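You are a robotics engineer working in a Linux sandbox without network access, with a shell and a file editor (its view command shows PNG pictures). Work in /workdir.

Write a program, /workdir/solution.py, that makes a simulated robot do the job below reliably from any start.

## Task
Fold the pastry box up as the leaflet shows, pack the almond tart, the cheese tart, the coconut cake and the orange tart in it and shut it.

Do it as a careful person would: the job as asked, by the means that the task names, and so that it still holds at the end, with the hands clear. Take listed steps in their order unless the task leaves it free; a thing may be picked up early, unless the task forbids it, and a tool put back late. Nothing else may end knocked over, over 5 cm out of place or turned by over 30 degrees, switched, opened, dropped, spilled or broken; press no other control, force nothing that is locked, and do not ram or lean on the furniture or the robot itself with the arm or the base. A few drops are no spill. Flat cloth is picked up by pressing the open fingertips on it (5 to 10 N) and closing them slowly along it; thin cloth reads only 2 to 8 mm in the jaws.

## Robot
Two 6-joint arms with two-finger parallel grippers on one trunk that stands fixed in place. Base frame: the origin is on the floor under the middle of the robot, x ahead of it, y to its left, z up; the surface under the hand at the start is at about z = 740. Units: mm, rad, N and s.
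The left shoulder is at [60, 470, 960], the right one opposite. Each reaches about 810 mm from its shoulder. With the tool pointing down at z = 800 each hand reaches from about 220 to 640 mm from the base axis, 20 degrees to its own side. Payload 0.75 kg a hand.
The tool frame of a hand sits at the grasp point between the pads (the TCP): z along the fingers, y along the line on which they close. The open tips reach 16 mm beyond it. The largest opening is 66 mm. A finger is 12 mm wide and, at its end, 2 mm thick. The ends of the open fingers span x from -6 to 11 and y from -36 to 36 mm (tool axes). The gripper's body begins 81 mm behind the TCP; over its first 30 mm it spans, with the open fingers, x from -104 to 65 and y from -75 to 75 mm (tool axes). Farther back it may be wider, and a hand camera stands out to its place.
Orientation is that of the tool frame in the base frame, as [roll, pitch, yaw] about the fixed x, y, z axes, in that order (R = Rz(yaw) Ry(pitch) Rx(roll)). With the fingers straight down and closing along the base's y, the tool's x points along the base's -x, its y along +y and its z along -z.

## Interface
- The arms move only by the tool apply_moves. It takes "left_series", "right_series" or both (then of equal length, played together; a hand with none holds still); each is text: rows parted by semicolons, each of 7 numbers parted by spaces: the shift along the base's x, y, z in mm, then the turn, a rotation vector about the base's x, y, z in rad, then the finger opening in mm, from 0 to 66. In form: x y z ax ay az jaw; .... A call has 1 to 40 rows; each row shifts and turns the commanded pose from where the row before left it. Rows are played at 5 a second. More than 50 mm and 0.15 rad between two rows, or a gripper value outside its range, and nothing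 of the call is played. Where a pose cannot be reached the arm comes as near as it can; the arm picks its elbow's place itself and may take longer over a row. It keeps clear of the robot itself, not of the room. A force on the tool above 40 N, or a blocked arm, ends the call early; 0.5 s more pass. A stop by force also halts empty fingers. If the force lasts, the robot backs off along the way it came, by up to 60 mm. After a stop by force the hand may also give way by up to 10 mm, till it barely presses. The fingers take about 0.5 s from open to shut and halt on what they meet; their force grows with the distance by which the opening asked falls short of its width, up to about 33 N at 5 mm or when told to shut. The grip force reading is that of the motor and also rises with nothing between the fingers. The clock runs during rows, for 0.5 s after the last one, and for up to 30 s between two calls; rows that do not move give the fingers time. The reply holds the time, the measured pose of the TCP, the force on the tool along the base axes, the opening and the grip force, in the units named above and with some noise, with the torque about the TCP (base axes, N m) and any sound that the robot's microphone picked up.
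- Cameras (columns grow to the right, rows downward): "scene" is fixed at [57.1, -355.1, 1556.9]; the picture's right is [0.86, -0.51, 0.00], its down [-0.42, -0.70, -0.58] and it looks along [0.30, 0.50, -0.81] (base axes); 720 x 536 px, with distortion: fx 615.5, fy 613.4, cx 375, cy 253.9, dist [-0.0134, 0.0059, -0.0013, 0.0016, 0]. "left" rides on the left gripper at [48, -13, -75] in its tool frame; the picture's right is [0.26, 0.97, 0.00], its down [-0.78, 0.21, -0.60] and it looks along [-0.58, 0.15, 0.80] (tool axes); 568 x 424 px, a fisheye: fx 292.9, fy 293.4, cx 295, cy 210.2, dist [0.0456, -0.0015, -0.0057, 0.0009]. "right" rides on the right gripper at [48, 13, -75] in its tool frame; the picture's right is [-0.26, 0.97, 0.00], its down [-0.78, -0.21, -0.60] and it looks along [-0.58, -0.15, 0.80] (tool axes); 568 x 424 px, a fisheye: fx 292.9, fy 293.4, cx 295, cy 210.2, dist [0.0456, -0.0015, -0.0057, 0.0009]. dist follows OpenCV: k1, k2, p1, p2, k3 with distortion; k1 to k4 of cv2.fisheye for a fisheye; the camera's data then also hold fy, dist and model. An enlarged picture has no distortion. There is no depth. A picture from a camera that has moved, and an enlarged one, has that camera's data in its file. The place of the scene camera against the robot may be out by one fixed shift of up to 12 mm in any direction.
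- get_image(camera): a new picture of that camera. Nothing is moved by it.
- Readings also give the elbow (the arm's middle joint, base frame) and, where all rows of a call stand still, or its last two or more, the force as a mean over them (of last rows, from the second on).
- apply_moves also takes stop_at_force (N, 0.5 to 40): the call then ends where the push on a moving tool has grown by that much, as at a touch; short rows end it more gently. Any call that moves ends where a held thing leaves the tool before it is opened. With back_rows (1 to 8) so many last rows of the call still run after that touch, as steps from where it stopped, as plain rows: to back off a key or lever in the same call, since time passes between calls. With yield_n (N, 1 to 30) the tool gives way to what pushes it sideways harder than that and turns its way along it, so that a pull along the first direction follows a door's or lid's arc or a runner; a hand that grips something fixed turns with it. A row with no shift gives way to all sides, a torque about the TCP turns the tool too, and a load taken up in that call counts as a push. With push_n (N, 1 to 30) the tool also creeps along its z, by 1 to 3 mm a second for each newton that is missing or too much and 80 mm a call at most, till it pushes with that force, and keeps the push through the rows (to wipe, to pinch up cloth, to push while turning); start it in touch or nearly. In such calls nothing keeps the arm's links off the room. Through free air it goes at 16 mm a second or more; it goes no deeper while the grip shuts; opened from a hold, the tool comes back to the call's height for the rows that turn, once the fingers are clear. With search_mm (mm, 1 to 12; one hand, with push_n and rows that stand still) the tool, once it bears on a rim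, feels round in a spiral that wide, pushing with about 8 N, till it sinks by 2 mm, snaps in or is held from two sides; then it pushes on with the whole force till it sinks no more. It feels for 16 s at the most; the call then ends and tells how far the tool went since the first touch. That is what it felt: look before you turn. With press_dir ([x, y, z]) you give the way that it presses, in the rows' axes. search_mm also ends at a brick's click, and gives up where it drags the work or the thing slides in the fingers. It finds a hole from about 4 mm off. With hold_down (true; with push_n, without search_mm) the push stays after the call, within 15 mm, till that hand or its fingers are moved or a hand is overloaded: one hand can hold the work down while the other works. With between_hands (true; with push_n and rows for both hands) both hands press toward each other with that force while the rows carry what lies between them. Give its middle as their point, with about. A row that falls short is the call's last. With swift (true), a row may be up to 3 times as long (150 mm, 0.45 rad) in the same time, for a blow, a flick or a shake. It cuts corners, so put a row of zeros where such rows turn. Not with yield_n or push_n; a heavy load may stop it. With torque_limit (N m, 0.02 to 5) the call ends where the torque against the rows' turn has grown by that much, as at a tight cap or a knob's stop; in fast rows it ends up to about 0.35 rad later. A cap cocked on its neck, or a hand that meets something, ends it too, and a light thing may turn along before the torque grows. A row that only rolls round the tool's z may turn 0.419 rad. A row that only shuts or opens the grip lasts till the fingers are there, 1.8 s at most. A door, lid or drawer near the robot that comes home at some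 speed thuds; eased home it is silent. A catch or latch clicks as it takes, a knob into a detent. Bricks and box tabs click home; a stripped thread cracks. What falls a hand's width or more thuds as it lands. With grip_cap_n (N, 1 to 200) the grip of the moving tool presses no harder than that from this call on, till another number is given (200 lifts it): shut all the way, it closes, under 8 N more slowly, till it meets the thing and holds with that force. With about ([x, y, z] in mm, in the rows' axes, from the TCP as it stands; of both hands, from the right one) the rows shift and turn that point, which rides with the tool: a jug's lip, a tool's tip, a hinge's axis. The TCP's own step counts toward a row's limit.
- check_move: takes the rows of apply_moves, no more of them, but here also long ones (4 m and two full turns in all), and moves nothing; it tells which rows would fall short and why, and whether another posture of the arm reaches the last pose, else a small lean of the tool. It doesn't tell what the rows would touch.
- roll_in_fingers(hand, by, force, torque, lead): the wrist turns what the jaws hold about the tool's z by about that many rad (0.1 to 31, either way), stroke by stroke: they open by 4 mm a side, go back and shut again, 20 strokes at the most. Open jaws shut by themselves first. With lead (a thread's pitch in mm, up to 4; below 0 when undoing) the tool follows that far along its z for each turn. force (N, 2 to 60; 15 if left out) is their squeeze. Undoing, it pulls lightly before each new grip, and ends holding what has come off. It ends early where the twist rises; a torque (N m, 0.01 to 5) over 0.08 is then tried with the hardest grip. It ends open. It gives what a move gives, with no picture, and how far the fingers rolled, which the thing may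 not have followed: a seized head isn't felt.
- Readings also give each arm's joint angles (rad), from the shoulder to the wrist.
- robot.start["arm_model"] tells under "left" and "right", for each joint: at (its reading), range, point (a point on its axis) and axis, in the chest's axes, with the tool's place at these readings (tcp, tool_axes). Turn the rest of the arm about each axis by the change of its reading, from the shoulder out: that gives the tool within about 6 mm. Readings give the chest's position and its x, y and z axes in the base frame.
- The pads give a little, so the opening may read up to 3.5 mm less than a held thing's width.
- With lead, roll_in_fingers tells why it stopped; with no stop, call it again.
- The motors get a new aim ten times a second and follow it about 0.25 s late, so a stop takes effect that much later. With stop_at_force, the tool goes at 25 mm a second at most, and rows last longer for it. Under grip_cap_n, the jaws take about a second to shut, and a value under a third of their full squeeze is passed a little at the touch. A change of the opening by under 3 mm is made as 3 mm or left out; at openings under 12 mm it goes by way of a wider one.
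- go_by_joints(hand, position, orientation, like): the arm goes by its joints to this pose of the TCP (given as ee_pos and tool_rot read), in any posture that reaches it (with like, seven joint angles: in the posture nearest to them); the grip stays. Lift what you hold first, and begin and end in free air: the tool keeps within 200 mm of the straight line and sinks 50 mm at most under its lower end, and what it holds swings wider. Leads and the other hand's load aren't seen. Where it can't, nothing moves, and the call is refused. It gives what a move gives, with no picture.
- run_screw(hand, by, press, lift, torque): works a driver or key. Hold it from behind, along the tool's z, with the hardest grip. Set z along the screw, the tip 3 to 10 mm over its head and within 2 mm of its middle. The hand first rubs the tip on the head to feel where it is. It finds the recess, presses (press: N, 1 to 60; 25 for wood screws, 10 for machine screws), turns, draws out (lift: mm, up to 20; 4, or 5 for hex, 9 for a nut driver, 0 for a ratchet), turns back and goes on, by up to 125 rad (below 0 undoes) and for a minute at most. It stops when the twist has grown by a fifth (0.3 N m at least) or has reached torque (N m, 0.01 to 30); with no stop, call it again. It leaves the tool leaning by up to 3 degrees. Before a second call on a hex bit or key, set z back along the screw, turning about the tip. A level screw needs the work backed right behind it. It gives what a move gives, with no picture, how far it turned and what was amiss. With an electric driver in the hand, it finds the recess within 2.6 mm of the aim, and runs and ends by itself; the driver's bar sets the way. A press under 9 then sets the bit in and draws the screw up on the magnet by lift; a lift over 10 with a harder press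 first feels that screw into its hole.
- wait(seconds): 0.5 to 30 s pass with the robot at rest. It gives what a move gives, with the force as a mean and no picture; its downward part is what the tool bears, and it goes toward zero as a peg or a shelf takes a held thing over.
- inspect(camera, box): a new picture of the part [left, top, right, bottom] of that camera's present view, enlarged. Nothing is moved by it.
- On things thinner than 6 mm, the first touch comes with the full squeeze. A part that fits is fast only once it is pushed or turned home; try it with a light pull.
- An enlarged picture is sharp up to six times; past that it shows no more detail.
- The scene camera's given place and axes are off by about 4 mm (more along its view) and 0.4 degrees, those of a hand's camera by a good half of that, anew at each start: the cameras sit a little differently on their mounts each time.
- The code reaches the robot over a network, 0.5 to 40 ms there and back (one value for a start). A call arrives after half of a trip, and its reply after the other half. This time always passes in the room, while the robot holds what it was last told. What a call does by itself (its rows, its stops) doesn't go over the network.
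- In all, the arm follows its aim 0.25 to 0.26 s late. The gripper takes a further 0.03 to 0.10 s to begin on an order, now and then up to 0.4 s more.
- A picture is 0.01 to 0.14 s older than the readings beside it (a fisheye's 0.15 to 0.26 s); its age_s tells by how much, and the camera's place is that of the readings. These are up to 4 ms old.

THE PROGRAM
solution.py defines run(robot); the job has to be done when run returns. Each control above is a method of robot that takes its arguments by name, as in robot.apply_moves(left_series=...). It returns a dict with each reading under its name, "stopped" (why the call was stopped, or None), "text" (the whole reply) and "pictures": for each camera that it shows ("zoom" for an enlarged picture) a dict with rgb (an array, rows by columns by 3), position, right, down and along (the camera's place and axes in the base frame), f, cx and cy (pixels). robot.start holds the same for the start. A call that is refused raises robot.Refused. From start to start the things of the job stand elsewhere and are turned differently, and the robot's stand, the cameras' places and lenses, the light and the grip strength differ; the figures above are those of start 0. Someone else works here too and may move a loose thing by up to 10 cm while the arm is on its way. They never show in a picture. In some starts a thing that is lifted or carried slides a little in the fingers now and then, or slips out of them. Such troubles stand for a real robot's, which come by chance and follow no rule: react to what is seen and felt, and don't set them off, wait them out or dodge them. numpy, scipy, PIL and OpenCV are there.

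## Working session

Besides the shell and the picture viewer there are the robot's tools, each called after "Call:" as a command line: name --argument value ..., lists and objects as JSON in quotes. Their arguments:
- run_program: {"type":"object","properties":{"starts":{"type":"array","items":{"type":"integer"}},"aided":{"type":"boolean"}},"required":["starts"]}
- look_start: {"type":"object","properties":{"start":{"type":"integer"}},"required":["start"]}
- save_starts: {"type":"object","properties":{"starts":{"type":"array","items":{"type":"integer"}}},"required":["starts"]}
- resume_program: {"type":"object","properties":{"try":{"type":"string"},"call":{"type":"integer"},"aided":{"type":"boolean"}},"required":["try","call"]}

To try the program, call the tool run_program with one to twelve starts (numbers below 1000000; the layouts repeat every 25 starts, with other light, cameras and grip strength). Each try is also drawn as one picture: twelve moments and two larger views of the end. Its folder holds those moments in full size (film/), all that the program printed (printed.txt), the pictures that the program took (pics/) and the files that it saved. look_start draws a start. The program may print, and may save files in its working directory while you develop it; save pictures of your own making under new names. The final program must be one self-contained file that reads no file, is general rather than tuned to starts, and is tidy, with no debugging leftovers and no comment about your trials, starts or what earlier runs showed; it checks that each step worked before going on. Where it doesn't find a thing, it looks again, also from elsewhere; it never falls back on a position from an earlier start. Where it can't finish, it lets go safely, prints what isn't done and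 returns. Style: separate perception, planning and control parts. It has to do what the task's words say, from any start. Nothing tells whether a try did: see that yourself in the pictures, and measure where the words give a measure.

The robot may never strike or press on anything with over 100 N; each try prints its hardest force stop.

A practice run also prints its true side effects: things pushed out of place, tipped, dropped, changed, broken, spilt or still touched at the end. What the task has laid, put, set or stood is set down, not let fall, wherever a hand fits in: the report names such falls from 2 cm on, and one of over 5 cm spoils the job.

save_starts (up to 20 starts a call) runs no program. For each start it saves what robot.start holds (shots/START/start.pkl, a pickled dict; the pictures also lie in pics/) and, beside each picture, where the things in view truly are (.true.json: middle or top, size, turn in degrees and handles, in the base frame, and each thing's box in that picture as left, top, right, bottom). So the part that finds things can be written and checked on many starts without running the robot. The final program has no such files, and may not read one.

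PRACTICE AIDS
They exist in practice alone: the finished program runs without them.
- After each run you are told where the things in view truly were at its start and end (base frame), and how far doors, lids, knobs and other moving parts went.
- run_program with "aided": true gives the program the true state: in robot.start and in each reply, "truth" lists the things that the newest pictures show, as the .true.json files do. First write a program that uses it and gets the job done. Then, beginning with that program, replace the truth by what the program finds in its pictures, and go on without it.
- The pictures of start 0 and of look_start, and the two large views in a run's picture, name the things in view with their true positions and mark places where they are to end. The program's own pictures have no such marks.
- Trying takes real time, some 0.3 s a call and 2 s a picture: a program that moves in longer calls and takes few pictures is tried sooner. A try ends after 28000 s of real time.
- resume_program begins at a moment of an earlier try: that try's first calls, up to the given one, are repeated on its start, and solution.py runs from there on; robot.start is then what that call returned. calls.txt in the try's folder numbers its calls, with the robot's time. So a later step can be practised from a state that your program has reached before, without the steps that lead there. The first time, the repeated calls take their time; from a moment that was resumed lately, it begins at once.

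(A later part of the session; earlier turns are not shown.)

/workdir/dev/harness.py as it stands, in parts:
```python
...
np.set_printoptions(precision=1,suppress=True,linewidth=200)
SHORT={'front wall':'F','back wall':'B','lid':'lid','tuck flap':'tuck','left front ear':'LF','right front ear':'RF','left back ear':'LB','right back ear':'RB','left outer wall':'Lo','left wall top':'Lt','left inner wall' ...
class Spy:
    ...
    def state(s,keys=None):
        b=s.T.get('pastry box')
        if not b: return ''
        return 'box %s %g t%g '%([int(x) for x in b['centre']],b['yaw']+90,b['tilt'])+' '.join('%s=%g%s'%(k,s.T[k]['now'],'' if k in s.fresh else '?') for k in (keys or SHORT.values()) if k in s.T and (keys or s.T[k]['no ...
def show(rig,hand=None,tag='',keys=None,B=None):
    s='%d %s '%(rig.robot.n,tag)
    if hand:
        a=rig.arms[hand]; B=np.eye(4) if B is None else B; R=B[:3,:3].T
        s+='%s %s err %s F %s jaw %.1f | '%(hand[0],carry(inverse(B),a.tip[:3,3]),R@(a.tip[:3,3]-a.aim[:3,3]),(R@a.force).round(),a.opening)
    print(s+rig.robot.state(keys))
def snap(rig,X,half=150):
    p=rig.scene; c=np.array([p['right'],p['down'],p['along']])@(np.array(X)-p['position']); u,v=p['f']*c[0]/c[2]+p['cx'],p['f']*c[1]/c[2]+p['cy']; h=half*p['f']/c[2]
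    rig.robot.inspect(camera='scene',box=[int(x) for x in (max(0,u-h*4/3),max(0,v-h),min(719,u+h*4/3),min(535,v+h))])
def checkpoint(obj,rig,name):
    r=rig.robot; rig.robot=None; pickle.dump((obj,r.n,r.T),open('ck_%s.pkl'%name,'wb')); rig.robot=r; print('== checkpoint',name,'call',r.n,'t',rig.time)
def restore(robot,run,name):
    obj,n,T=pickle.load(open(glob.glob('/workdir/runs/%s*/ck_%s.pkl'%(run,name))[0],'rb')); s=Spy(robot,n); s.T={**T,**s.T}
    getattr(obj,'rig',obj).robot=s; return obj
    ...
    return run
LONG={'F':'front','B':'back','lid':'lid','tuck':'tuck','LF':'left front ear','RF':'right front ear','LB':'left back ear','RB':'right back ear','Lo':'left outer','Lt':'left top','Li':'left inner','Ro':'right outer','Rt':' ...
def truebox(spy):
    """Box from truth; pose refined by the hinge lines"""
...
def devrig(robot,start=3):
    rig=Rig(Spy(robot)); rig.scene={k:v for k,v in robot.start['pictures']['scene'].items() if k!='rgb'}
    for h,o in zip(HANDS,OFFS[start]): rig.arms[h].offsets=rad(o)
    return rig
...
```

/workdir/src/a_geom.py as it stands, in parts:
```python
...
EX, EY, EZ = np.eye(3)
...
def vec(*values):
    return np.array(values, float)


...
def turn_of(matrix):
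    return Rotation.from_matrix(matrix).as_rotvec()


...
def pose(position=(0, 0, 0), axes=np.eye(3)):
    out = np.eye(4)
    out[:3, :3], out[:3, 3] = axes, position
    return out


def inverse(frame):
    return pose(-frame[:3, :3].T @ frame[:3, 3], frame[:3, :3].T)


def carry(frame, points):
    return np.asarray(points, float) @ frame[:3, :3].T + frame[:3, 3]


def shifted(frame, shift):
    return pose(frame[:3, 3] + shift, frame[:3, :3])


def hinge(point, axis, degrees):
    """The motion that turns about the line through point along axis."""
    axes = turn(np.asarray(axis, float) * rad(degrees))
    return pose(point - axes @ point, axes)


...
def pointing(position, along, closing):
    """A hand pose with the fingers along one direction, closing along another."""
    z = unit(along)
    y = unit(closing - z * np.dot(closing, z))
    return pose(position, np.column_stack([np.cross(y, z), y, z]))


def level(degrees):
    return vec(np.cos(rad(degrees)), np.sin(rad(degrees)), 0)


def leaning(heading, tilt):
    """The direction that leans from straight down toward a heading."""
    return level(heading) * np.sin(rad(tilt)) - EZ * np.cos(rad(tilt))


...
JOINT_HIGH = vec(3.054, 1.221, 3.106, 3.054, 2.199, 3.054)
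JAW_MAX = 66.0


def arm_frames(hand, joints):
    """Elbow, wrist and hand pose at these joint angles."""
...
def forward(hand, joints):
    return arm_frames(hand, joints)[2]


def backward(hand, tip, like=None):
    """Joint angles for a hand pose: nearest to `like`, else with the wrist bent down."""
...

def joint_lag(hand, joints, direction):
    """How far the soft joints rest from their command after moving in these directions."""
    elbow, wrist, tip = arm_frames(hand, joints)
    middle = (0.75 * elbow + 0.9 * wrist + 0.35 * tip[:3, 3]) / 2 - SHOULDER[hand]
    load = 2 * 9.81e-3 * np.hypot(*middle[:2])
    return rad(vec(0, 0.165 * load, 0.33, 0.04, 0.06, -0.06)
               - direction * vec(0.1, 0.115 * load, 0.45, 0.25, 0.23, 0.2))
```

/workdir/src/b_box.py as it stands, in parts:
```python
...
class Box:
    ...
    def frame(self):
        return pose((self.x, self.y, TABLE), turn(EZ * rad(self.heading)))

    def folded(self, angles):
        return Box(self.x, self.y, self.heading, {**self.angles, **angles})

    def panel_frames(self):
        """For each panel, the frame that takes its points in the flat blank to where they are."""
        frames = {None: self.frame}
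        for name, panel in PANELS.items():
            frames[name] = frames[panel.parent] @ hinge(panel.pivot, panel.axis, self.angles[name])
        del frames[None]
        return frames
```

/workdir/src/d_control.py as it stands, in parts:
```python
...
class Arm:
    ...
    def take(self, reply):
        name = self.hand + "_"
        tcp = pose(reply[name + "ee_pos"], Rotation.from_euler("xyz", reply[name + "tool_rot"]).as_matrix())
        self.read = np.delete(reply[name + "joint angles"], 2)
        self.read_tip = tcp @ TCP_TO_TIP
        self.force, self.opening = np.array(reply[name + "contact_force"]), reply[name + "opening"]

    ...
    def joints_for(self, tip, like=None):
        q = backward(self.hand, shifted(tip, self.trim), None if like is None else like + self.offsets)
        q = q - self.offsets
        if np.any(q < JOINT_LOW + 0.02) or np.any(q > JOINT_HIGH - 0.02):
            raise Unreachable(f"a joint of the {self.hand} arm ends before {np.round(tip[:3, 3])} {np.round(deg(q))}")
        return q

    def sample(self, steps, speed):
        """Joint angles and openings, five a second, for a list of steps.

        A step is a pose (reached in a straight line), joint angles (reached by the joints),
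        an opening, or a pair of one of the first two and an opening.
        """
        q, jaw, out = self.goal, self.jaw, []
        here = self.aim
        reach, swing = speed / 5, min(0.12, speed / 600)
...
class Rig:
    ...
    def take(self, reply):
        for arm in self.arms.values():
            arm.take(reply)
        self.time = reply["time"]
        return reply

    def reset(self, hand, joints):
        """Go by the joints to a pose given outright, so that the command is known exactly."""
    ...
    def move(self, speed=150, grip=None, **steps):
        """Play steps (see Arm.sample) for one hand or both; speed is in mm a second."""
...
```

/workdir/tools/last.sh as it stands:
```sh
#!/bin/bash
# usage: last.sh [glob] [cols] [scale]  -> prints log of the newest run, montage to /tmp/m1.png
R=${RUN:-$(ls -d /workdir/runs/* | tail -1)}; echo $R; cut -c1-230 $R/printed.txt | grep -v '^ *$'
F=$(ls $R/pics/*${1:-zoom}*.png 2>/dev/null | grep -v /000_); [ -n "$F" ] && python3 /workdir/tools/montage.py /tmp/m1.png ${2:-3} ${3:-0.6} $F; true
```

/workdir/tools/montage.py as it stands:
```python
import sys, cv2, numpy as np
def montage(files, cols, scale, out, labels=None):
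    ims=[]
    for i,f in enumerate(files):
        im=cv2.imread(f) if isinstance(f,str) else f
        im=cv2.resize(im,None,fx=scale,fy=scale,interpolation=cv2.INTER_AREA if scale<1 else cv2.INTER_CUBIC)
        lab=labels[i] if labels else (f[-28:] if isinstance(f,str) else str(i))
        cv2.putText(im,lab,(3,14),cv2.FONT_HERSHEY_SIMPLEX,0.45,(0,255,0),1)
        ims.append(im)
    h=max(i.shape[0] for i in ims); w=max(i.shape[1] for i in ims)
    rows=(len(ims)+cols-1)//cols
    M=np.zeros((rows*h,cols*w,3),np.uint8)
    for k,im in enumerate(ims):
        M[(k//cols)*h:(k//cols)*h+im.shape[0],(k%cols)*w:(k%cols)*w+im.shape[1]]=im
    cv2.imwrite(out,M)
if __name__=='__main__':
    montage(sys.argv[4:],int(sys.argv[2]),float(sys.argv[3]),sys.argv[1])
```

```bash
cd /workdir
cat > /tmp/k.py <<'EOF'
import sys; sys.path[:0]=['/workdir/dev']
from harness import *
np.set_printoptions(precision=2)
log=[l for l in pickle.load(open('/workdir/runs/004_start3/log.pkl','rb'))]
def jac(h,q):
    T=forward(h,q)@inverse(TCP_TO_TIP); J=np.zeros((6,6))
    for i in range(6):
        U=forward(h,q+1e-5*np.eye(6)[i])@inverse(TCP_TO_TIP); J[:3,i]=(U[:3,3]-T[:3,3])/1e-2; J[3:,i]=turn_of(U[:3,:3]@T[:3,:3].T)/1e-5
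    return J
D=[];Tq=[];G=[]
for l in log:
    for h in HANDS:
        r=l[3]; q=np.delete(r[h+'_joint angles'],2)
        try: qc=backward(h,pose(l[2][h][0],l[2][h][1])@TCP_TO_TIP,q)
        except Unreachable: continue
        if abs(qc-q).max()>.12: continue
        t=jac(h,q).T@np.r_[r[h+'_contact_force'],r[h+'_ft_torque']]
        e,w,tip=arm_frames(h,q); m=(0.75*e+0.9*w+0.35*tip[:3,3])/2-SHOULDER[h]
        D.append(q-qc);Tq.append(t);G.append([np.hypot(*m[:2])/1e3,np.hypot(*(w-e)[:2])/1e3,np.hypot(*(tip[:3,3]-w)[:2])/1e3,1])
D=np.array(D);Tq=np.array(Tq);G=np.array(G)
for i in range(6):
    A=np.c_[D[:,i],G]; r=least_squares(lambda x:A@x-Tq[:,i],np.zeros(5),loss='cauchy',f_scale=.3); print(i,r.x,np.median(abs(r.fun)),'tq range',np.percentile(Tq[:,i],[5,50,95]),'dq',deg(np.percentile(D[:,i],[5,50,95])))
EOF
python3 /tmp/k.py
```

```text
0 [ 1.34  1.09 -1.14 -6.12  0.29] 0.11579217507868786 tq range [-0.73  0.08  0.75] dq [-0.63 -0.36  0.32]
1 [36.61  1.22  4.37  4.84 -1.7 ] 0.17628774813035325 tq range [-1.44  0.25  2.57] dq [-0.55  0.55  1.81]
2 [ 32.57  16.89  -2.76 -20.23  -2.53] 0.5381024413118572 tq range [-3.73 -0.76  4.45] dq [-1.48 -0.27  1.96]
3 [-2.4   0.09 -4.75 -1.71  1.48] 0.08932276418118448 tq range [-0.24  0.04  0.33] dq [-1.17  0.37  1.72]
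4 [-23.07  16.52 -17.14 -22.34   1.6 ] 0.3982799609685278 tq range [-2.49 -0.71  4.51] dq [-1.36 -0.18  2.95]
5 [-0.4  -0.1   0.67  0.05 -0.16] 0.015881108288346067 tq range [-0.1   0.02  0.06] dq [-3.29 -0.32  0.78]
```

```bash
cd /workdir; python3 - <<'EOF'
s=open('src/a_geom.py').read()
s=s.replace("JAW_MAX = 66.0\n","JOINT_STIFFNESS = vec(43, 265, 227, 10.4, 37, 10.4) * 1e3\nJAW_MAX = 66.0\n")
s=s.replace("def joint_lag(",'''def joint_give(hand, joints, force):
    """How far the command must lie beyond these joint angles for the fingertips to push with a force."""
    tip = forward(hand, joints)[:3, 3]
    levers = np.array([forward(hand, joints + step)[:3, 3] - tip for step in 1e-5 * np.eye(6)]) / 1e-5
    return levers @ force / JOINT_STIFFNESS


def joint_lag(''')
open('src/a_geom.py','w').write(s)
s=open('src/d_control.py').read()
s=s.replace("    def sample(",'''    def bearing(self, tip, force):
        """The joint angles that make the hand push with a force on something that it meets at a pose."""
        q = self.joints_for(tip, self.goal)
        return q + joint_give(self.hand, q, np.asarray(force, float))

    def sample(''')
open('src/d_control.py','w').write(s)
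EOF
cat > solution.py <<'EOF'
import sys; sys.path.insert(0,'/workdir/dev')
from harness import *
@guarded
def run(robot):
    rig=restore(robot,'015','a'); L,R=rig.arms['left'],rig.arms['right']
    B=truebox(rig.robot).frame
    hold=lambda z: B@pointing([-10,-62,z],leaning(50,25),level(140))
    rig.move(right=[hold(20),hold(6)],speed=40); show(rig,'right',B=B)
    for f in (0,5,10,15):
        rig.move(right=[R.bearing(hold(2.8),[0,0,-f])],speed=40); show(rig,'right',B=B)
    def spat(p,head,back,z,tilt=12,jaw=66,lean=0):
        return B@pointing(vec(*p,z)-level(head)*back,leaning(head,tilt),-level(head))@pose([0,-jaw/2,0])
    K=['B','lid','Lw']
    def rep(tag): print(rig.robot.n,tag,carry(inverse(B)@L.tip,[0,L.opening/2,0]),L.opening,L.force,rig.robot.state(K))
    checkpoint(rig,rig,'a')
    for f,p,head in ((2,(210,134),-90),(2,(241,108),-155),(4,(241,108),-155)):
        print(f); B=truebox(rig.robot).frame; F=B[:3,:3]@level(head)*f
        rig.move(left=[(spat(p,head,8,25),66),spat(p,head,5,-2)],speed=80); rep('down')
        rig.move(left=[L.bearing(spat(p,head,0,-2),F)],speed=40); rep('push')
        for h in (6,12,18,26,36):
            rig.move(left=[L.bearing(spat(p,head,0,h),F)],speed=100); rep('lift')
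        rig.move(left=[66,spat(p,head,30,60)]); rep('free')
    snap(rig,carry(B,[150,0,0]),170)
    checkpoint(rig,rig,'b')
EOF
```

```text
(no output)
```

Call:
resume_program --try "015_start3" --call 5 --aided true

```text
start 3: the program ran to its end; ended at 36 s after 30 calls; force stops 0; side effects: pastry box is still touched; picture: runs/017_start3/film.png
truly, at the start (base frame, mm): pastry box middle [356.0, 138.0, 741.0], turned -75.0 degrees; almond tart middle [341.0, -297.0, 755.0], turned 82.0 degrees; pastry box inside top [360.0, 139.0, 743.0], turned -75.0 degrees; cheese tart middle [430.0, -310.0, 755.0], turned 122.0 degrees; coconut cake middle [355.0, -198.0, 755.0], turned 162.0 degrees; orange tart middle [444.0, -211.0, 755.0], turned -158.0 degrees; small baking tray middle [392.0, -254.0, 745.0], turned -8.0 degrees; red staff t-shirt middle [438.0, -487.0, 784.0], its own corners (two of the hem, then the upper outer ends) [[429.0, -393.0, 744.0], [457.0, -497.0, 742.0], [308.0, -406.0, 752.0], [497.0, -417.0, 741.0]], the middle of its top edge [405.0, -598.0, 745.0], 12% lying open; pastry box right front ear middle [293.0, -3.0, 741.0], turned to -0.0 degrees (shut 90.0, open 0.0); pastry box front wall middle [262.0, 113.0, 741.0], turned to 0.0 degrees (shut 90.0, open 0.0); pastry box right outer wall middle [387.0, 18.0, 741.0], turned to 0.0 degrees (shut 90.0, open 0.0); pastry box right wall top middle [396.0, -15.0, 741.0], turned to 0.0 degrees (shut 90.0, open 0.0); pastry box right inner wall middle [404.0, -47.0, 741.0], turned to 0.0 degrees (shut 90.0, open 0.0); pastry box right back ear middle [479.0, 46.0, 741.0], turned to 0.0 degrees (shut 90.0, open 0.0); pastry box left front ear middle [233.0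, 229.0, 741.0], turned to -0.0 degrees (shut 90.0, open 0.0); pastry box back wall middle [450.0, 162.0, 741.0], turned to -0.0 degrees (shut 90.0, open 0.0)
truly, at the end (base frame, mm): pastry box middle [357.0, 139.0, 741.0], turned -76.0 degrees; almond tart middle [341.0, -297.0, 755.0], turned 82.0 degrees; pastry box inside top [361.0, 140.0, 743.0], turned -76.0 degrees; cheese tart middle [430.0, -310.0, 755.0], turned 122.0 degrees; coconut cake middle [355.0, -198.0, 755.0], turned 162.0 degrees; orange tart middle [444.0, -211.0, 755.0], turned -158.0 degrees; pastry box right outer wall middle [388.0, 19.0, 742.0], turned to 0.0 degrees (shut 90.0, open 0.0); pastry box right wall top middle [396.0, -14.0, 742.0], turned to -0.0 degrees (shut 90.0, open 0.0); pastry box left lid wing middle [519.0, 288.0, 742.0], turned to 1.1 degrees (shut 90.0, open 0.0); pastry box right front ear middle [294.0, -1.0, 742.0], turned to 0.0 degrees (shut 90.0, open 0.0); pastry box front wall middle [263.0, 115.0, 742.0], turned to 0.0 degrees (shut 90.0, open 0.0); pastry box right back ear middle [480.0, 46.0, 742.0], turned to -0.0 degrees (shut 90.0, open 0.0); pastry box right inner wall middle [405.0, -47.0, 742.0], turned to -0.0 degrees (shut 90.0, open 0.0); pastry box back wall middle [451.0, 163.0, 742.0], turned to 0.2 degrees (shut 90.0, open 0.0); pastry box tuck flap middle [632.0, 209.0, 742.0], turned to 0.2 degrees (shut 90.0, open 0.0); pastry box lid middle [544.0, 186.0, 742.0], turned to -0.3 degrees (shut 90.0, open 0.0)
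truly, parts that move: pastry box right front ear turns from 90 (shut) to 0 (open) degrees: -0 at the start, -0 to -0 on the way, 0 at the end; pastry box front wall turns from 90 (shut) to 0 (open) degrees: 0 at the start, 0 to 0 on the way, 0 at the end; pastry box right outer wall turns from 90 (shut) to 0 (open) degrees: 0 at the start, 0 to 0 on the way, 0 at the end; pastry box right wall top turns from 90 (shut) to 0 (open) degrees: 0 at the start, 0 to 0 on the way, -0 at the end; pastry box right inner wall turns from 90 (shut) to 0 (open) degrees: 0 at the start, 0 to 0 on the way, -0 at the end; pastry box right back ear turns from 90 (shut) to 0 (open) degrees: 0 at the start, 0 to 0 on the way, -0 at the end; pastry box left front ear turns from 90 (shut) to 0 (open) degrees: -0 at the start, -0 to -0 on the way, -0 at the end; pastry box back wall turns from 90 (shut) to 0 (open) degrees: -0 at the start, -0 to 8 on the way, 0.2 at the end
```

```bash
cd /workdir; tools/last.sh
```

```text
/workdir/runs/017_start3
6  r [ -9.4 -60.6   8. ] err [0.6 1.4 2. ] F [-12. -12.   4.] jaw 66.0 | box [359, 143, 742] 15 t0 
7  r [ -9.5 -61.1   4.4] err [0.5 0.9 1.6] F [-8. -9.  5.] jaw 66.0 | box [359, 143, 742] 15 t0 
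8  r [-10.4 -62.1   2.8] err [ 4.4  5.9 11.1] F [-0.  1.  8.] jaw 66.0 | box [359, 142, 741] 15 t0 
9  r [-11.1 -62.9   2.6] err [ 8.7 11.3 21.8] F [ 0.  2. 13.] jaw 65.8 | box [358, 141, 741] 15 t0 
10  r [-11.8 -64.1   2.5] err [13.1 16.5 32.3] F [ 3.  3. 18.] jaw 65.8 | box [358, 141, 741] 15 t0 
== checkpoint a call 10 t 11.4
2
11 down [212.8 138.7  -0.7] 66.0 [-15.7   5.8   9. ] box [358, 140, 741] 15 t0 B=0? lid=-0 Lw=0
12 push [213.5 132.8  -0.5] 66.0 [-14.1   7.5   5.6] box [358, 140, 741] 14 t0 B=0? lid=-0 Lw=0
13 lift [212.8 131.8   5.3] 66.0 [ 6.4  1.7 -8.4] box [358, 140, 741] 14 t0 B=0? lid=0.1 Lw=2.9
14 lift [212.3 131.5  11.6] 66.0 [ 4.6  1.7 -9.5] box [358, 140, 741] 14 t0 B=0? lid=1.2 Lw=4.6
15 lift [209.3 125.8  18.5] 66.0 [ 2.9 -0.5 -8.3] box [358, 140, 741] 14 t0 B=0? lid=-0.1 Lw=0.6
16 lift [206.3 119.7  27.6] 66.0 [ 5.8 -2.4 -7.5] box [358, 140, 741] 14 t0 B=0 lid=-0.1 Lw=0.6
17 lift [206.3 119.5  39.2] 66.0 [ 8.2 -3.9 -6.9] box [358, 140, 741] 14 t0 B=0 lid=-0.1 Lw=0.6
18 free [210.6 165.6  59.6] 66.0 [13.8 -3.7 -6.3] box [358, 140, 741] 14 t0 B=0 lid=-0.1 Lw=0.6
2
19 down [246.9 111.2  -0.9] 65.5 [-1.7  2.   9.4] box [358, 139, 741] 14 t0 B=0 lid=-0.1 Lw=0.6
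20 push [241.3 105.5  -0.6] 66.0 [22.  -2.7 -6.2] box [358, 139, 741] 14 t0 B=0? lid=-0.1 Lw=0.6
21 lift [240.9 105.6   8. ] 66.0 [22.5 -3.2 -6.9] box [358, 139, 741] 14 t0 B=0? lid=1.3 Lw=0.7
22 lift [239.7 106.7  13.1] 66.0 [ 6.2  1.5 -8.1] box [358, 139, 741] 14 t0 B=2.9 lid=2.3 Lw=1.4
23 lift [239.1 106.7  18.7] 66.0 [ 5.5  2.8 -8.2] box [358, 139, 741] 14 t0 B=4.1 lid=3.3 Lw=1.7
24 lift [237.2 101.7  27.9] 66.0 [15.1 -3.6 -6.4] box [358, 139, 741] 14 t0 B=0.3 lid=-0.1 Lw=1.2
25 lift [230.9  92.2  37.8] 66.0 [ 9.  -3.9 -7. ] box [358, 139, 741] 14 t0 B=0.1 lid=-0.1 Lw=1.2
26 free [269.9 122.4  59.5] 66.0 [-18.4   4.9   1.9] box [358, 139, 741] 14 t0 B=0.1 lid=-0.1 Lw=1.2
4
27 down [246.3 109.9  -0.8] 65.8 [ 3.6 -0.4  6.4] box [358, 139, 741] 14 t0 B=0.1 lid=-0.1 Lw=1.2
28 push [240.3 105.5   1.1] 66.0 [21.4  0.2 -6.2] box [357, 139, 741] 15 t0 B=0.1? lid=0 Lw=1.1
29 lift [240.1 105.6   7.6] 66.0 [21.2  1.9 -7.7] box [357, 139, 741] 15 t0 B=0.1? lid=1.4 Lw=1.1
30 lift [239.2 106.   13.3] 66.0 [ 8.7  5.7 -6.4] box [357, 139, 741] 15 t0 B=2.6 lid=2.9 Lw=1.6
31 lift [239.1 105.6  19.9] 66.0 [18.5  0.3 -6.9] box [357, 139, 741] 15 t0 B=4.3 lid=3.6 Lw=2
32 lift [238.6 105.2  26.1] 66.0 [ 4.4  5.2 -8. ] box [357, 139, 741] 15 t0 B=5.6 lid=4.7 Lw=2
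33 lift [237.7 102.7  36.9] 66.0 [ 9.3  3.6 -7.1] box [357, 139, 741] 14 t0 B=8 lid=6.7 Lw=2.5
34 free [271.  122.8  59.3] 66.0 [-18.6   5.1   2.1] box [357, 139, 741] 14 t0 B=0.2 lid=-0.3 Lw=1.1
== checkpoint b call 35 t 35.8
```

```bash
cd /workdir
sed -i 's/vec(43, 265, 227, 10.4, 37, 10.4)/vec(43, 265, 227, 10.4, 42, 10.4)/' src/a_geom.py
cat > solution.py <<'EOF'
import sys; sys.path.insert(0,'/workdir/dev')
from harness import *
@guarded
def run(robot):
    rig=restore(robot,'017','a'); L,R=rig.arms['left'],rig.arms['right']
    B=truebox(rig.robot).frame
    def spat(p,head,tilt=12,jaw=66):
        return B@pointing(p,leaning(head,tilt),-level(head))@pose([0,-jaw/2,0])
    def rep(tag): print(rig.robot.n,tag,carry(inverse(B)@L.tip,[0,L.opening/2,0]),L.opening,L.force,rig.robot.state())
    for f,name,p,head,to in ((5,'left wing',(200,134),-118,35),(4,'left back ear',(92,152.3),-100,35),(4,'left inner',(0,219.8),-90,50)):
        print(name); B=truebox(rig.robot).frame; F=B[:3,:3]@level(head)*f; P=PANELS[name]; p=vec(*p,0); b=-level(head)
        rig.move(left=[(spat(p+b*10+EZ*60,head),66),spat(p+b*8+EZ*15,head)],speed=150)
        rig.move(left=[spat(p+b*5-EZ*2,head)],speed=40); rep('down')
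        rig.move(left=[L.bearing(spat(p,head),F-EZ*3)],speed=40); rep('push')
        rig.move(left=[L.bearing(spat(carry(hinge(P.pivot,P.axis,a),p),head),F) for a in (to/2,to)],speed=200); rep('lift')
        rig.move(left=[66,66]); rep('wait')
        rig.move(left=[spat(p+b*20+EZ*50,head)]); rep('free')
    snap(rig,carry(B,[100,100,0]),170)
    checkpoint(rig,rig,'b')
EOF
```

```text
(no output)
```

Call:
resume_program --try "017_start3" --call 10 --aided true

```text
start 3: the program ran to its end; ended at 35 s after 19 calls; force stops 0; side effects: pastry box is still touched; picture: runs/018_start3/film.png
truly, at the start (base frame, mm): pastry box middle [356.0, 138.0, 741.0], turned -75.0 degrees; almond tart middle [341.0, -297.0, 755.0], turned 82.0 degrees; pastry box inside top [360.0, 139.0, 743.0], turned -75.0 degrees; cheese tart middle [430.0, -310.0, 755.0], turned 122.0 degrees; coconut cake middle [355.0, -198.0, 755.0], turned 162.0 degrees; orange tart middle [444.0, -211.0, 755.0], turned -158.0 degrees; small baking tray middle [392.0, -254.0, 745.0], turned -8.0 degrees; red staff t-shirt middle [438.0, -487.0, 784.0], its own corners (two of the hem, then the upper outer ends) [[429.0, -393.0, 744.0], [457.0, -497.0, 742.0], [308.0, -406.0, 752.0], [497.0, -417.0, 741.0]], the middle of its top edge [405.0, -598.0, 745.0], 12% lying open; pastry box right front ear middle [293.0, -3.0, 741.0], turned to -0.0 degrees (shut 90.0, open 0.0); pastry box front wall middle [262.0, 113.0, 741.0], turned to 0.0 degrees (shut 90.0, open 0.0); pastry box right outer wall middle [387.0, 18.0, 741.0], turned to 0.0 degrees (shut 90.0, open 0.0); pastry box right wall top middle [396.0, -15.0, 741.0], turned to 0.0 degrees (shut 90.0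, open 0.0); pastry box right inner wall middle [404.0, -47.0, 741.0], turned to 0.0 degrees (shut 90.0, open 0.0); pastry box right back ear middle [479.0, 46.0, 741.0], turned to 0.0 degrees (shut 90.0, open 0.0); pastry box left front ear middle [233.0, 229.0, 741.0], turned to -0.0 degrees (shut 90.0, open 0.0); pastry box back wall middle [450.0, 162.0, 741.0], turned to -0.0 degrees (shut 90.0, open 0.0)
truly, at the end (base frame, mm): pastry box middle [359.0, 138.0, 741.0], turned -77.0 degrees; almond tart middle [341.0, -297.0, 755.0], turned 82.0 degrees; pastry box inside top [363.0, 139.0, 743.0], turned -77.0 degrees; cheese tart middle [430.0, -310.0, 755.0], turned 122.0 degrees; coconut cake middle [355.0, -198.0, 755.0], turned 162.0 degrees; orange tart middle [444.0, -211.0, 755.0], turned -158.0 degrees; pastry box right outer wall middle [387.0, 17.0, 742.0], turned to 0.0 degrees (shut 90.0, open 0.0); pastry box left inner wall middle [315.0, 323.0, 749.0], turned to 14.7 degrees (shut 90.0, open 0.0); pastry box left wall top middle [323.0, 292.0, 742.0], turned to -0.8 degrees (shut 90.0, open 0.0); pastry box right wall top middle [395.0, -16.0, 742.0], turned to -0.0 degrees (shut 90.0, open 0.0); pastry box right front ear middle [293.0, -1.0, 742.0], turned to 0.0 degrees (shut 90.0, open 0.0); pastry box front wall middle [265.0, 116.0, 742.0], turned to 0.0 degrees (shut 90.0, open 0.0); pastry box left outer wall middle [331.0, 259.0, 742.0], turned to 0.1 degrees (shut 90.0, open 0.0); pastry box right back ear middle [480.0, 43.0, 742.0], turned to 0.0 degrees (shut 90.0, open 0.0); pastry box right inner wall middle [403.0, -48.0, 742.0], turned to -0.0 degrees (shut 90.0, open 0.0); pastry box back wall middle [454.0, 160.0, 741.0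], turned to -0.0 degrees (shut 90.0, open 0.0)
truly, parts that move: pastry box right front ear turns from 90 (shut) to 0 (open) degrees: -0 at the start, -0 to -0 on the way, 0 at the end; pastry box front wall turns from 90 (shut) to 0 (open) degrees: 0 at the start, 0 to 0 on the way, 0 at the end; pastry box right outer wall turns from 90 (shut) to 0 (open) degrees: 0 at the start, 0 to 0 on the way, 0 at the end; pastry box right wall top turns from 90 (shut) to 0 (open) degrees: 0 at the start, 0 to 0 on the way, -0 at the end; pastry box right inner wall turns from 90 (shut) to 0 (open) degrees: 0 at the start, 0 to 0 on the way, -0 at the end; pastry box right back ear turns from 90 (shut) to 0 (open) degrees: 0 at the start, 0 to 0 on the way, 0 at the end; pastry box left front ear turns from 90 (shut) to 0 (open) degrees: -0 at the start, -0 to -0 on the way, 0 at the end; pastry box back wall turns from 90 (shut) to 0 (open) degrees: -0 at the start, -0 to -0 on the way, -0 at the end
```

```bash
cd /workdir; tools/last.sh
```

```text
/workdir/runs/018_start3
left wing
12 down [201.4 140.2  -0.6] 66.0 [-7.8  3.6  9.8] box [358, 140, 741] 14 t0 
13 push [198.4 134.9  -0.7] 66.0 [6.8 9.8 9.6] box [358, 140, 741] 14 t0 
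14 lift [174.8  89.   31.9] 66.0 [ 0.1 -0.9 -8. ] box [359, 138, 741] 13 t0 Lw=1.2
15 wait [175.8  90.2  32.3] 66.0 [ 0.6 -0.2 -8.2] box [359, 138, 741] 13 t0 Lw=1.2
16 free [207.5 154.2  48.7] 66.0 [ 9.9 -3.5 -6.2] box [359, 138, 741] 13 t0 Lw=1.2
left back ear
18 down [ 96.2 155.8  -0.6] 66.0 [-5.5  2.7  5.2] box [359, 138, 741] 13 t0 Lw=1.2
19 push [ 94.6 152.8  -0.4] 66.0 [-7.  11.6  6.2] box [359, 138, 741] 13 t0 Lw=1.2
20 lift [ 95.  138.5  39.6] 66.0 [-2.8  9.  -1.2] box [359, 138, 741] 13 t0 LB=39.8 Lw=1.2
21 wait [ 95.  138.1  39.9] 66.0 [-2.2  9.1 -1.2] box [359, 138, 741] 13 t0 LB=40.4 Lw=1.2
22 free [ 96.5 171.7  47.6] 66.0 [10.  -3.9 -6.6] box [359, 138, 741] 13 t0 LB=16.1 Lw=1.2
left inner
24 down [  1.3 224.2  -0.2] 66.0 [-8.2  5.4 12.9] box [359, 138, 741] 13 t0 LB=16.1 Lw=1.2?
25 push [  0.9 219.7   0.5] 66.0 [-8.3 11.6  4.1] box [359, 138, 741] 13 t0 LB=16.1 Lo=0.1 Lw=1.2?
26 lift [  1.2 197.6  48.6] 66.0 [-2.7  7.  -4. ] box [359, 138, 741] 13 t0 LB=16.1 Lt=14.4 Li=37.3 Lw=1.2?
27 wait [  1.3 197.1  48.9] 66.0 [-1.9  6.7 -4.3] box [359, 138, 741] 13 t0 LB=16.1 Lt=13.5 Li=38.8 Lw=1.2?
28 free [  0.5 240.1  48.6] 66.0 [ 8.  -3.5 -7.9] box [359, 138, 741] 13 t0 LB=16.1? Lo=0.1 Lt=-0.8 Li=14.7 Lw=1.2?
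== checkpoint b call 29 t 35.3
```

```bash
cd /workdir
cat > dev/clear.py <<'EOF'
"""offline clearance checks"""
from harness import *
def block(lo,hi,step=12):
    g=np.stack(np.meshgrid(*[np.linspace(a,b,max(2,int(abs(b-a)/step)+1)) for a,b in zip(lo,hi)],indexing='ij'),-1)
    m=np.ones(g.shape[:3],bool); m[1:-1,1:-1,1:-1]=False; return g[m]
def parts(hand,jaw):
    s=-13 if hand=='left' else 13
    P={'rail':block((-20,-75,-97),(20,75,-72)),'d405':block((-104,-21,-130),(-45,21,-81)),'cube':block((36,s-12,-88),(61,s+12,-62)),'body':block((-35,-35,-220),(35,35,-97))}
    for k,sg in(('fa',1),('fb',-1)):
        P[k]=np.array([[2.5+u*(5+.36*d),sg*(jaw/2+v*(1.5+.31*d)),16-d] for d in range(0,67,6) for u in(-1,-.5,0,.5,1) for v in(0,1)])
    return {k:v-[2.5,0,16] for k,v in P.items()}
def poly_dist(outline,p):
    a=outline; b=np.roll(a,-1,0); d=b-a; t=np.clip(((p[:,None,:2]-a)*d).sum(-1)/(d*d).sum(-1),0,1)
    e=np.linalg.norm(p[:,None,:2]-a-t[...,None]*d,axis=-1).min(1)
    ins=np.array([cv2.pointPolygonTest(a.astype(np.float32),(float(x),float(y)),False)>0 for x,y in p[:,:2]])
    return np.hypot(np.where(ins,0,e),np.maximum(abs(p[:,2]-CARD/2)-CARD/2,0))
def clearance(hand,tip,jaw,box=None,skip=(),limit=12,stand=190):
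    out=[]; fr=box.panel_frames() if box else {}
    for k,p in parts(hand,jaw).items():
        w=carry(tip,p)
        if k[0]!='f': out.append((w[:,2].min()-TABLE,k+'/table'))
        out.append((np.maximum(w[:,0]-stand,w[:,2]-835).min(),k+'/stand'))
        for n,f in fr.items():
            if k[0]=='f' and n in skip: continue
            out.append((poly_dist(PANELS[n].outline,carry(inverse(f),w)).min(),k+'/'+n))
    return ' '.join('%s %.0f'%(n,d) for d,n in sorted(out) if d<limit)
def check(hand,items,skip=(),limit=12):
    q=None
    for tag,tip,jaw,box in items:
        try: q=backward(hand,tip,q); s=str(deg(q).round().astype(int))+(' LIMIT' if np.any(q<JOINT_LOW+.1) or np.any(q>JOINT_HIGH-.05) else '')
        except Unreachable: s='unreachable'
        print(tag,s,clearance(hand,tip,jaw,box,skip,limit))
EOF
cat > /tmp/c.py <<'EOF'
import sys; sys.path[:0]=['/workdir/dev']
from clear import *
def eargrip(wall,beta,r,y,flip):
    e=1 if wall=='back' else -1
    return pointing([e*(WALL_X+r),y,CARD/2],-vec(e*np.sin(rad(beta)),np.cos(rad(beta)),0),EZ*e*flip)
for wall,b in (('back',Box(356,138,15)),('back',Box(311,190,37)),('back',Box(340,333,-27)),('front',Box(380,250,-20))):
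  for flip in (1,-1):
    print(wall,b.x,b.y,b.heading,flip); ear=f'left {wall} ear'; G=eargrip(wall,40,30,115,flip); it=[]
    for a,t in ((0,65),(45,35),(90,0),(120,-10),(142,-20)):
        c=b.folded({wall:a,ear:t,**({'back':85} if wall=='front' else {})}); it.append(((a,t),c.panel_frames()[ear]@G,3,c))
    check('left',it,[ear])
EOF
python3 /tmp/c.py
```

```text
back 356 138 15 1
(0, 65) [  13   48   83   36   82 -178] LIMIT 
(45, 35) [  11   28  122   68   42 -250] LIMIT cube/left wing 10
(90, 0) [   8   29  133   97   45 -336] LIMIT cube/left wing 3
(120, -10) [  14   28  143  128   45 -389] LIMIT cube/left wing 8
(142, -20) [  21   29  147  150   49 -426] LIMIT 
back 356 138 15 -1
(0, 65) [13 49 82 36 82  2] 
(45, 35) [ 11  28 121  67  43 -69] d405/left wing 5
(90, 0) [   9   28  133   97   45 -155] d405/left wing 6
(120, -10) [  15   27  143  129   45 -209] LIMIT d405/left wing 0
(142, -20) [  22   28  148  151   49 -246] LIMIT d405/left wing 4
back 311 190 37 1
(0, 65) [  1  31 124  48  60 170] 
(45, 35) [  6  16 155 109  36  78] d405/stand -13 cube/left wing 10
(90, 0) [  6  26 164 138  57  -8] d405/stand -20 rail/stand -10 body/stand -1 cube/left wing 3
(120, -10) [ 28  32 168 172  71 -42] LIMIT rail/stand -33 body/stand -16 d405/stand -11 cube/left wing 8
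(142, -20) [ 49  35 168 198  74 -60] LIMIT rail/stand -43 body/stand -21 d405/stand -12 cube/stand 9
back 311 190 37 -1
(0, 65) [  0  32 123  48  61 -10] 
(45, 35) [   5   15  154  107   36 -100] d405/left wing 5
(90, 0) [   7   24  163  138   56 -187] LIMIT rail/stand -8 body/stand 1 d405/left wing 6
(120, -10) [  30   30  168  174   70 -222] LIMIT rail/stand -33 body/stand -16 d405/left wing 0
(142, -20) [  51   34  168  200   73 -239] LIMIT rail/stand -44 body/stand -21 d405/stand -6 d405/left wing 4 cube/stand 8
back 340 333 -27 1
(0, 65) [  9  65  48   7 112 153] 
(45, 35) [-4 46 84 28 82 98] cube/left wing 10
(90, 0) [-10  47  87  38  83  35] cube/left wing 3
(120, -10) [-14  43 100  47  73  -4] cube/left wing 8
(142, -20) [-17  40 108  55  68 -35] 
back 340 333 -27 -1
(0, 65) [  9  66  46   7 113 -27] 
(45, 35) [ -4  46  83  28  82 -81] d405/left wing 5
(90, 0) [ -10   47   88   38   83 -145] d405/left wing 6
(120, -10) [ -14   42  101   47   73 -184] LIMIT d405/left wing 0
(142, -20) [ -17   40  109   55   67 -216] LIMIT d405/left wing 4
front 380 250 -20 1
(0, 65) [  -7   22  159  127   47 -146] 
(45, 35) [ -9  25 130  52  52 -33] 
(90, 0) [-11  35 117  45  67  26] 
(120, -10) [ -7  40 106  37  77  64] 
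(142, -20) [-3 44 98 32 84 92] 
front 380 250 -20 -1
(0, 65) [ -8  23 160 128  48  32] d405/stand -27
(45, 35) [ -9  24 131  52  52 147] 
(90, 0) [-10  34 118  46  68 206] LIMIT 
(120, -10) [ -6  40 106  37  77 245] LIMIT 
(142, -20) [ -3  44  97  32  84 272] LIMIT d405/left wing 3
```

```bash
cd /workdir; cat > dev/ops.py <<'EOF'
from harness import *
def finger(p,head,tilt,jaw=66,flip=1):
    """hand pose whose trailing finger's tip is at p (box frame)"""
    return pointing(p,leaning(head,tilt),-flip*level(head))@pose([0,-flip*jaw/2,0])
def rep(rig,tag,hand='left',B=None):
    a=rig.arms[hand]; B=truebox(rig.robot).frame if B is None else B
    print(rig.robot.n,tag,carry(inverse(B),a.tip[:3,3]),'e',B[:3,:3].T@(a.tip[:3,3]-a.aim[:3,3]),'j%.1f'%a.opening,rig.robot.state())
def hold(rig,hand,B,p,tilt,force=15,jaw=66,spin=0,head=None,go=True):
    a=rig.arms[hand]; w=carry(B,[*p,CARD]); d=w-SHOULDER[hand]; h=deg(np.arctan2(d[1],d[0])) if head is None else head
    H=pointing(w,leaning(h,tilt),level(h+90+spin))
    if go: rig.move(**{hand:[(a.joints_for(shifted(H,[0,0,100])),jaw)]},speed=200)
    rig.move(**{hand:[(shifted(H,[0,0,12]),jaw)]}); rig.move(**{hand:[H,a.bearing(H,[0,0,-force])]},speed=40); return H
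def unhold(rig,hand,H,up=100):
    a=rig.arms[hand]; rig.move(**{hand:[a.joints_for(H,a.goal)]},speed=60); rig.move(**{hand:[shifted(H,[0,0,up])]})
def prise(rig,hand,name,p,head,to,f=4,fhead=None,flip=1):
    a=rig.arms[hand]; B=truebox(rig.robot).frame; F=B[:3,:3]@level(fhead or head)*f; P=PANELS[name]; p=vec(*p,0); b=-level(head)
    sp=lambda q: B@finger(q,head,12,66,flip); mv=lambda w,**k: rig.move(**{hand:w},**k)
    mv([(a.joints_for(sp(p+b*10+EZ*70)),66),sp(p+b*8+EZ*15)],speed=200)
    mv([sp(p+b*6-EZ*2)],speed=40)
    mv([a.bearing(sp(p),F-EZ*3)],speed=40)
    mv([a.bearing(sp(carry(hinge(P.pivot,P.axis,t),p)),F) for t in np.linspace(0,to,4)[1:]],speed=200); rep(rig,'prise',hand)
    mv([sp(p+b*20+EZ*55)])
def eargrip(wall,beta,r,y,flip=1):
    e=1 if wall=='back' else -1
    return pointing([e*(WALL_X+r),y,CARD/2],-vec(e*np.sin(rad(beta)),np.cos(rad(beta)),0),EZ*e*flip)
HOME={'left':rad([0,10,85,0,80,0]),'right':rad([25,0,85,0,85,0])}
EOF
cat > solution.py <<'EOF'
import sys; sys.path.insert(0,'/workdir/dev')
from ops import *
@guarded
def run(robot):
    rig=devrig(robot); L,R=rig.arms['left'],rig.arms['right']
    for h in HANDS: rig.reset(h,HOME[h])
    B=truebox(rig.robot).frame
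    H=hold(rig,'right',B,(20,-125),20)
    ear='left back ear'
    prise(rig,'left',ear,(92,152.3),-90,55,fhead=-100)
    b=truebox(rig.robot)
    G=eargrip('back',0,28,120,-1); at=lambda b,t: b.folded({ear:t}).panel_frames()[ear]@G
    g=at(b,60)
    rig.move(left=[(b.frame@finger([94,165,25],-90,30,40),40),b.frame@finger([94,160,4],-90,30,40),g@pose([0,0,0])],speed=100); rep(rig,'fork')
    rig.move(left=[0,0],grip=15); rep(rig,'grip'); snap(rig,g[:3,3])
    unhold(rig,'right',H); rig.move(right=[HOME['right']],speed=250)
    rig.move(left=[at(b,75)]); rep(rig,'up')
    rig.move(left=[at(Box(300,230,10),75),at(Box(290,320,-20),75)],speed=100); rep(rig,'moved')
    rig.move(left=[(shifted(L.aim,[0,0,5]),30),shifted(L.aim,[0,0,90])],grip=200); rep(rig,'free')
    snap(rig,[330,300,740],220)
    checkpoint(rig,rig,'a')
EOF
```

```text
(no output)
```

Call:
run_program --starts '[3]' --aided true

```text
start 3: the program ran to its end; ended at 39 s after 20 calls; force stops 0; side effects: none; picture: runs/019_start3/film.png
truly, at the start (base frame, mm): pastry box middle [356.0, 138.0, 741.0], turned -75.0 degrees; almond tart middle [341.0, -297.0, 755.0], turned 82.0 degrees; pastry box inside top [360.0, 139.0, 743.0], turned -75.0 degrees; cheese tart middle [430.0, -310.0, 755.0], turned 122.0 degrees; coconut cake middle [355.0, -198.0, 755.0], turned 162.0 degrees; orange tart middle [444.0, -211.0, 755.0], turned -158.0 degrees; small baking tray middle [392.0, -254.0, 745.0], turned -8.0 degrees; red staff t-shirt middle [438.0, -487.0, 784.0], its own corners (two of the hem, then the upper outer ends) [[429.0, -393.0, 744.0], [457.0, -497.0, 742.0], [308.0, -406.0, 752.0], [497.0, -417.0, 741.0]], the middle of its top edge [405.0, -598.0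, 745.0], 12% lying open; pastry box right front ear middle [293.0, -3.0, 741.0], turned to -0.0 degrees (shut 90.0, open 0.0); pastry box front wall middle [262.0, 113.0, 741.0], turned to 0.0 degrees (shut 90.0, open 0.0); pastry box right outer wall middle [387.0, 18.0, 741.0], turned to 0.0 degrees (shut 90.0, open 0.0); pastry box right wall top middle [396.0, -15.0, 741.0], turned to 0.0 degrees (shut 90.0, open 0.0); pastry box right inner wall middle [404.0, -47.0, 741.0], turned to 0.0 degrees (shut 90.0, open 0.0); pastry box right back ear middle [479.0, 46.0, 741.0], turned to 0.0 degrees (shut 90.0, open 0.0); pastry box left front ear middle [233.0, 229.0, 741.0], turned to -0.0 degrees (shut 90.0, open 0.0); pastry box back wall middle [450.0, 162.0, 741.0], turned to -0.0 degrees (shut 90.0, open 0.0)
truly, at the end (base frame, mm): pastry box middle [285.0, 309.0, 742.0], turned -112.0 degrees; almond tart middle [341.0, -297.0, 755.0], turned 82.0 degrees; pastry box inside top [289.0, 308.0, 743.0], turned -112.0 degrees; cheese tart middle [430.0, -310.0, 755.0], turned 122.0 degrees; coconut cake middle [355.0, -198.0, 755.0], turned 162.0 degrees; orange tart middle [444.0, -211.0, 755.0], turned -158.0 degrees; pastry box left back ear middle [417.0, 378.0, 760.0], turned to 38.6 degrees (shut 90.0, open 0.0); pastry box left outer wall middle [332.0, 424.0, 742.0], turned to -0.0 degrees (shut 90.0, open 0.0); pastry box left lid wing middle [505.0, 332.0, 742.0], turned to 0.0 degrees (shut 90.0, open 0.0); pastry box left wall top middle [345.0, 455.0, 742.0], turned to 0.0 degrees (shut 90.0, open 0.0); pastry box back wall middle [375.0, 272.0, 742.0], turned to -0.3 degrees (shut 90.0, open 0.0); pastry box left inner wall middle [358.0,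 486.0, 742.0], turned to 0.0 degrees (shut 90.0, open 0.0); pastry box lid middle [464.0, 236.0, 742.0], turned to 0.3 degrees (shut 90.0, open 0.0); pastry box left front ear middle [242.0, 456.0, 742.0], turned to 0.0 degrees (shut 90.0, open 0.0); pastry box tuck flap middle [548.0, 201.0, 742.0], turned to -0.0 degrees (shut 90.0, open 0.0); pastry box front wall middle [196.0, 346.0, 742.0], turned to 0.0 degrees (shut 90.0, open 0.0)
truly, parts that move: pastry box right front ear turns from 90 (shut) to 0 (open) degrees: -0 at the start, -0 to 0.2 on the way, 0.2 at the end; pastry box front wall turns from 90 (shut) to 0 (open) degrees: 0 at the start, 0 to 0 on the way, 0 at the end; pastry box right outer wall turns from 90 (shut) to 0 (open) degrees: 0 at the start, 0 to 0.2 on the way, 0.2 at the end; pastry box right wall top turns from 90 (shut) to 0 (open) degrees: 0 at the start, 0 to 0 on the way, 0 at the end; pastry box right inner wall turns from 90 (shut) to 0 (open) degrees: 0 at the start, 0 to 0 on the way, 0 at the end; pastry box right back ear turns from 90 (shut) to 0 (open) degrees: 0 at the start, 0 to 0.2 on the way, 0.2 at the end; pastry box left front ear turns from 90 (shut) to 0 (open) degrees: -0 at the start, -0 to -0 on the way, 0 at the end; pastry box back wall turns from 90 (shut) to 0 (open) degrees: -0 at the start, -0.4 to 1.1 on the way, -0.3 at the end
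```

```bash
cd /workdir; tools/last.sh
```

```text
/workdir/runs/019_start3
9 prise [90.  83.5 66.1] e [9.8 4.9 4.5] j66.0 box [357, 138, 741] 14 t0 B=1.1 LB=66.9
11 fork [ 94.6 106.8  27.4] e [ 0.8  1.8 -0.5] j40.0 box [357, 138, 742] 14 t0 LB=39.4
12 grip [ 95.9 106.2  28.3] e [2.  1.2 0.4] j2.2 box [357, 138, 742] 14 t0 RF=0.2 LB=59.9 RB=0.2 Ro=0.2
17 up [95.8 99.2 31.2] e [0.4 0.  0.3] j2.2 box [356, 136, 742] 15 t0 lid=0.3 RF=0.2? LB=74.1 RB=0.2? Ro=0.2?
18 moved [95.  98.7 31.1] e [0.8 0.1 0.7] j2.2 box [289, 320, 742] -21 t0 B=-0.4 lid=0.3 RF=0.2? LB=73.8 RB=0.2? Ro=0.2?
19 free [ 89.8 112.2 120.8] e [-0.7 -1.   0.4] j30.3 box [285, 309, 742] -22 t0 B=-0.3 lid=0.3 RF=0.2? LB=38.6 RB=0.2? Ro=0.2?
== checkpoint a call 20 t 38.7
```

View /tmp/m1.png

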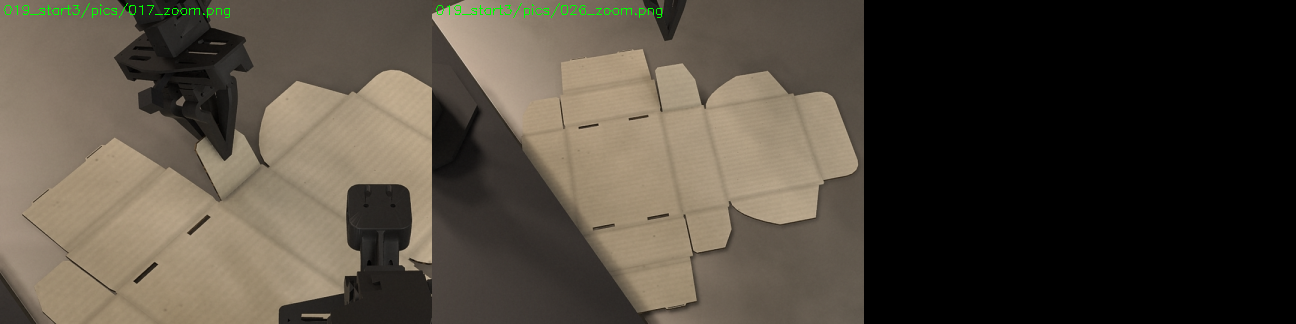

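```bash
cd /workdir
cat > solution.py <<'EOF'
import sys; sys.path.insert(0,'/workdir/dev')
from ops import *
@guarded
def run(robot):
    rig=restore(robot,'019','a'); L,R=rig.arms['left'],rig.arms['right']
    ear='left back ear'; b=truebox(rig.robot)
    G=eargrip('back',38,27,115,1); at=lambda a,t: b.folded({'back':a,ear:t}).panel_frames()[ear]@G
    g=at(0,58); q=L.joints_for(g@pose([0,0,-70])); print(deg(q))
    rig.move(left=[(q,66)],speed=250); rig.move(left=[g],speed=100); rep(rig,'fork')
    rig.move(left=[0,0],grip=200); rep(rig,'grip'); snap(rig,g[:3,3])
    checkpoint(rig,rig,'a')
    for a,t in ((20,48),(45,35),(70,15),(90,0),(110,-8),(125,-14),(140,-20)):
        rig.move(left=[at(a,t)],speed=100); rep(rig,(a,t)); print('   ',deg(L.read-L.goal))
        if a in(45,90,125,140): snap(rig,g[:3,3],220)
    checkpoint(rig,rig,'b')
    rig.take(rig.robot.wait(seconds=12)); rep(rig,'held')
    for a,t in ((115,-14),(90,0),(80,0)):
        rig.move(left=[at(a,t)],speed=100); rep(rig,(a,t)); print('   ',deg(L.read-L.goal))
    rig.move(left=[66,L.aim@pose([0,0,-70])]); rep(rig,'free'); snap(rig,g[:3,3],220)
    checkpoint(rig,rig,'c')
EOF
```

```text
(no output)
```

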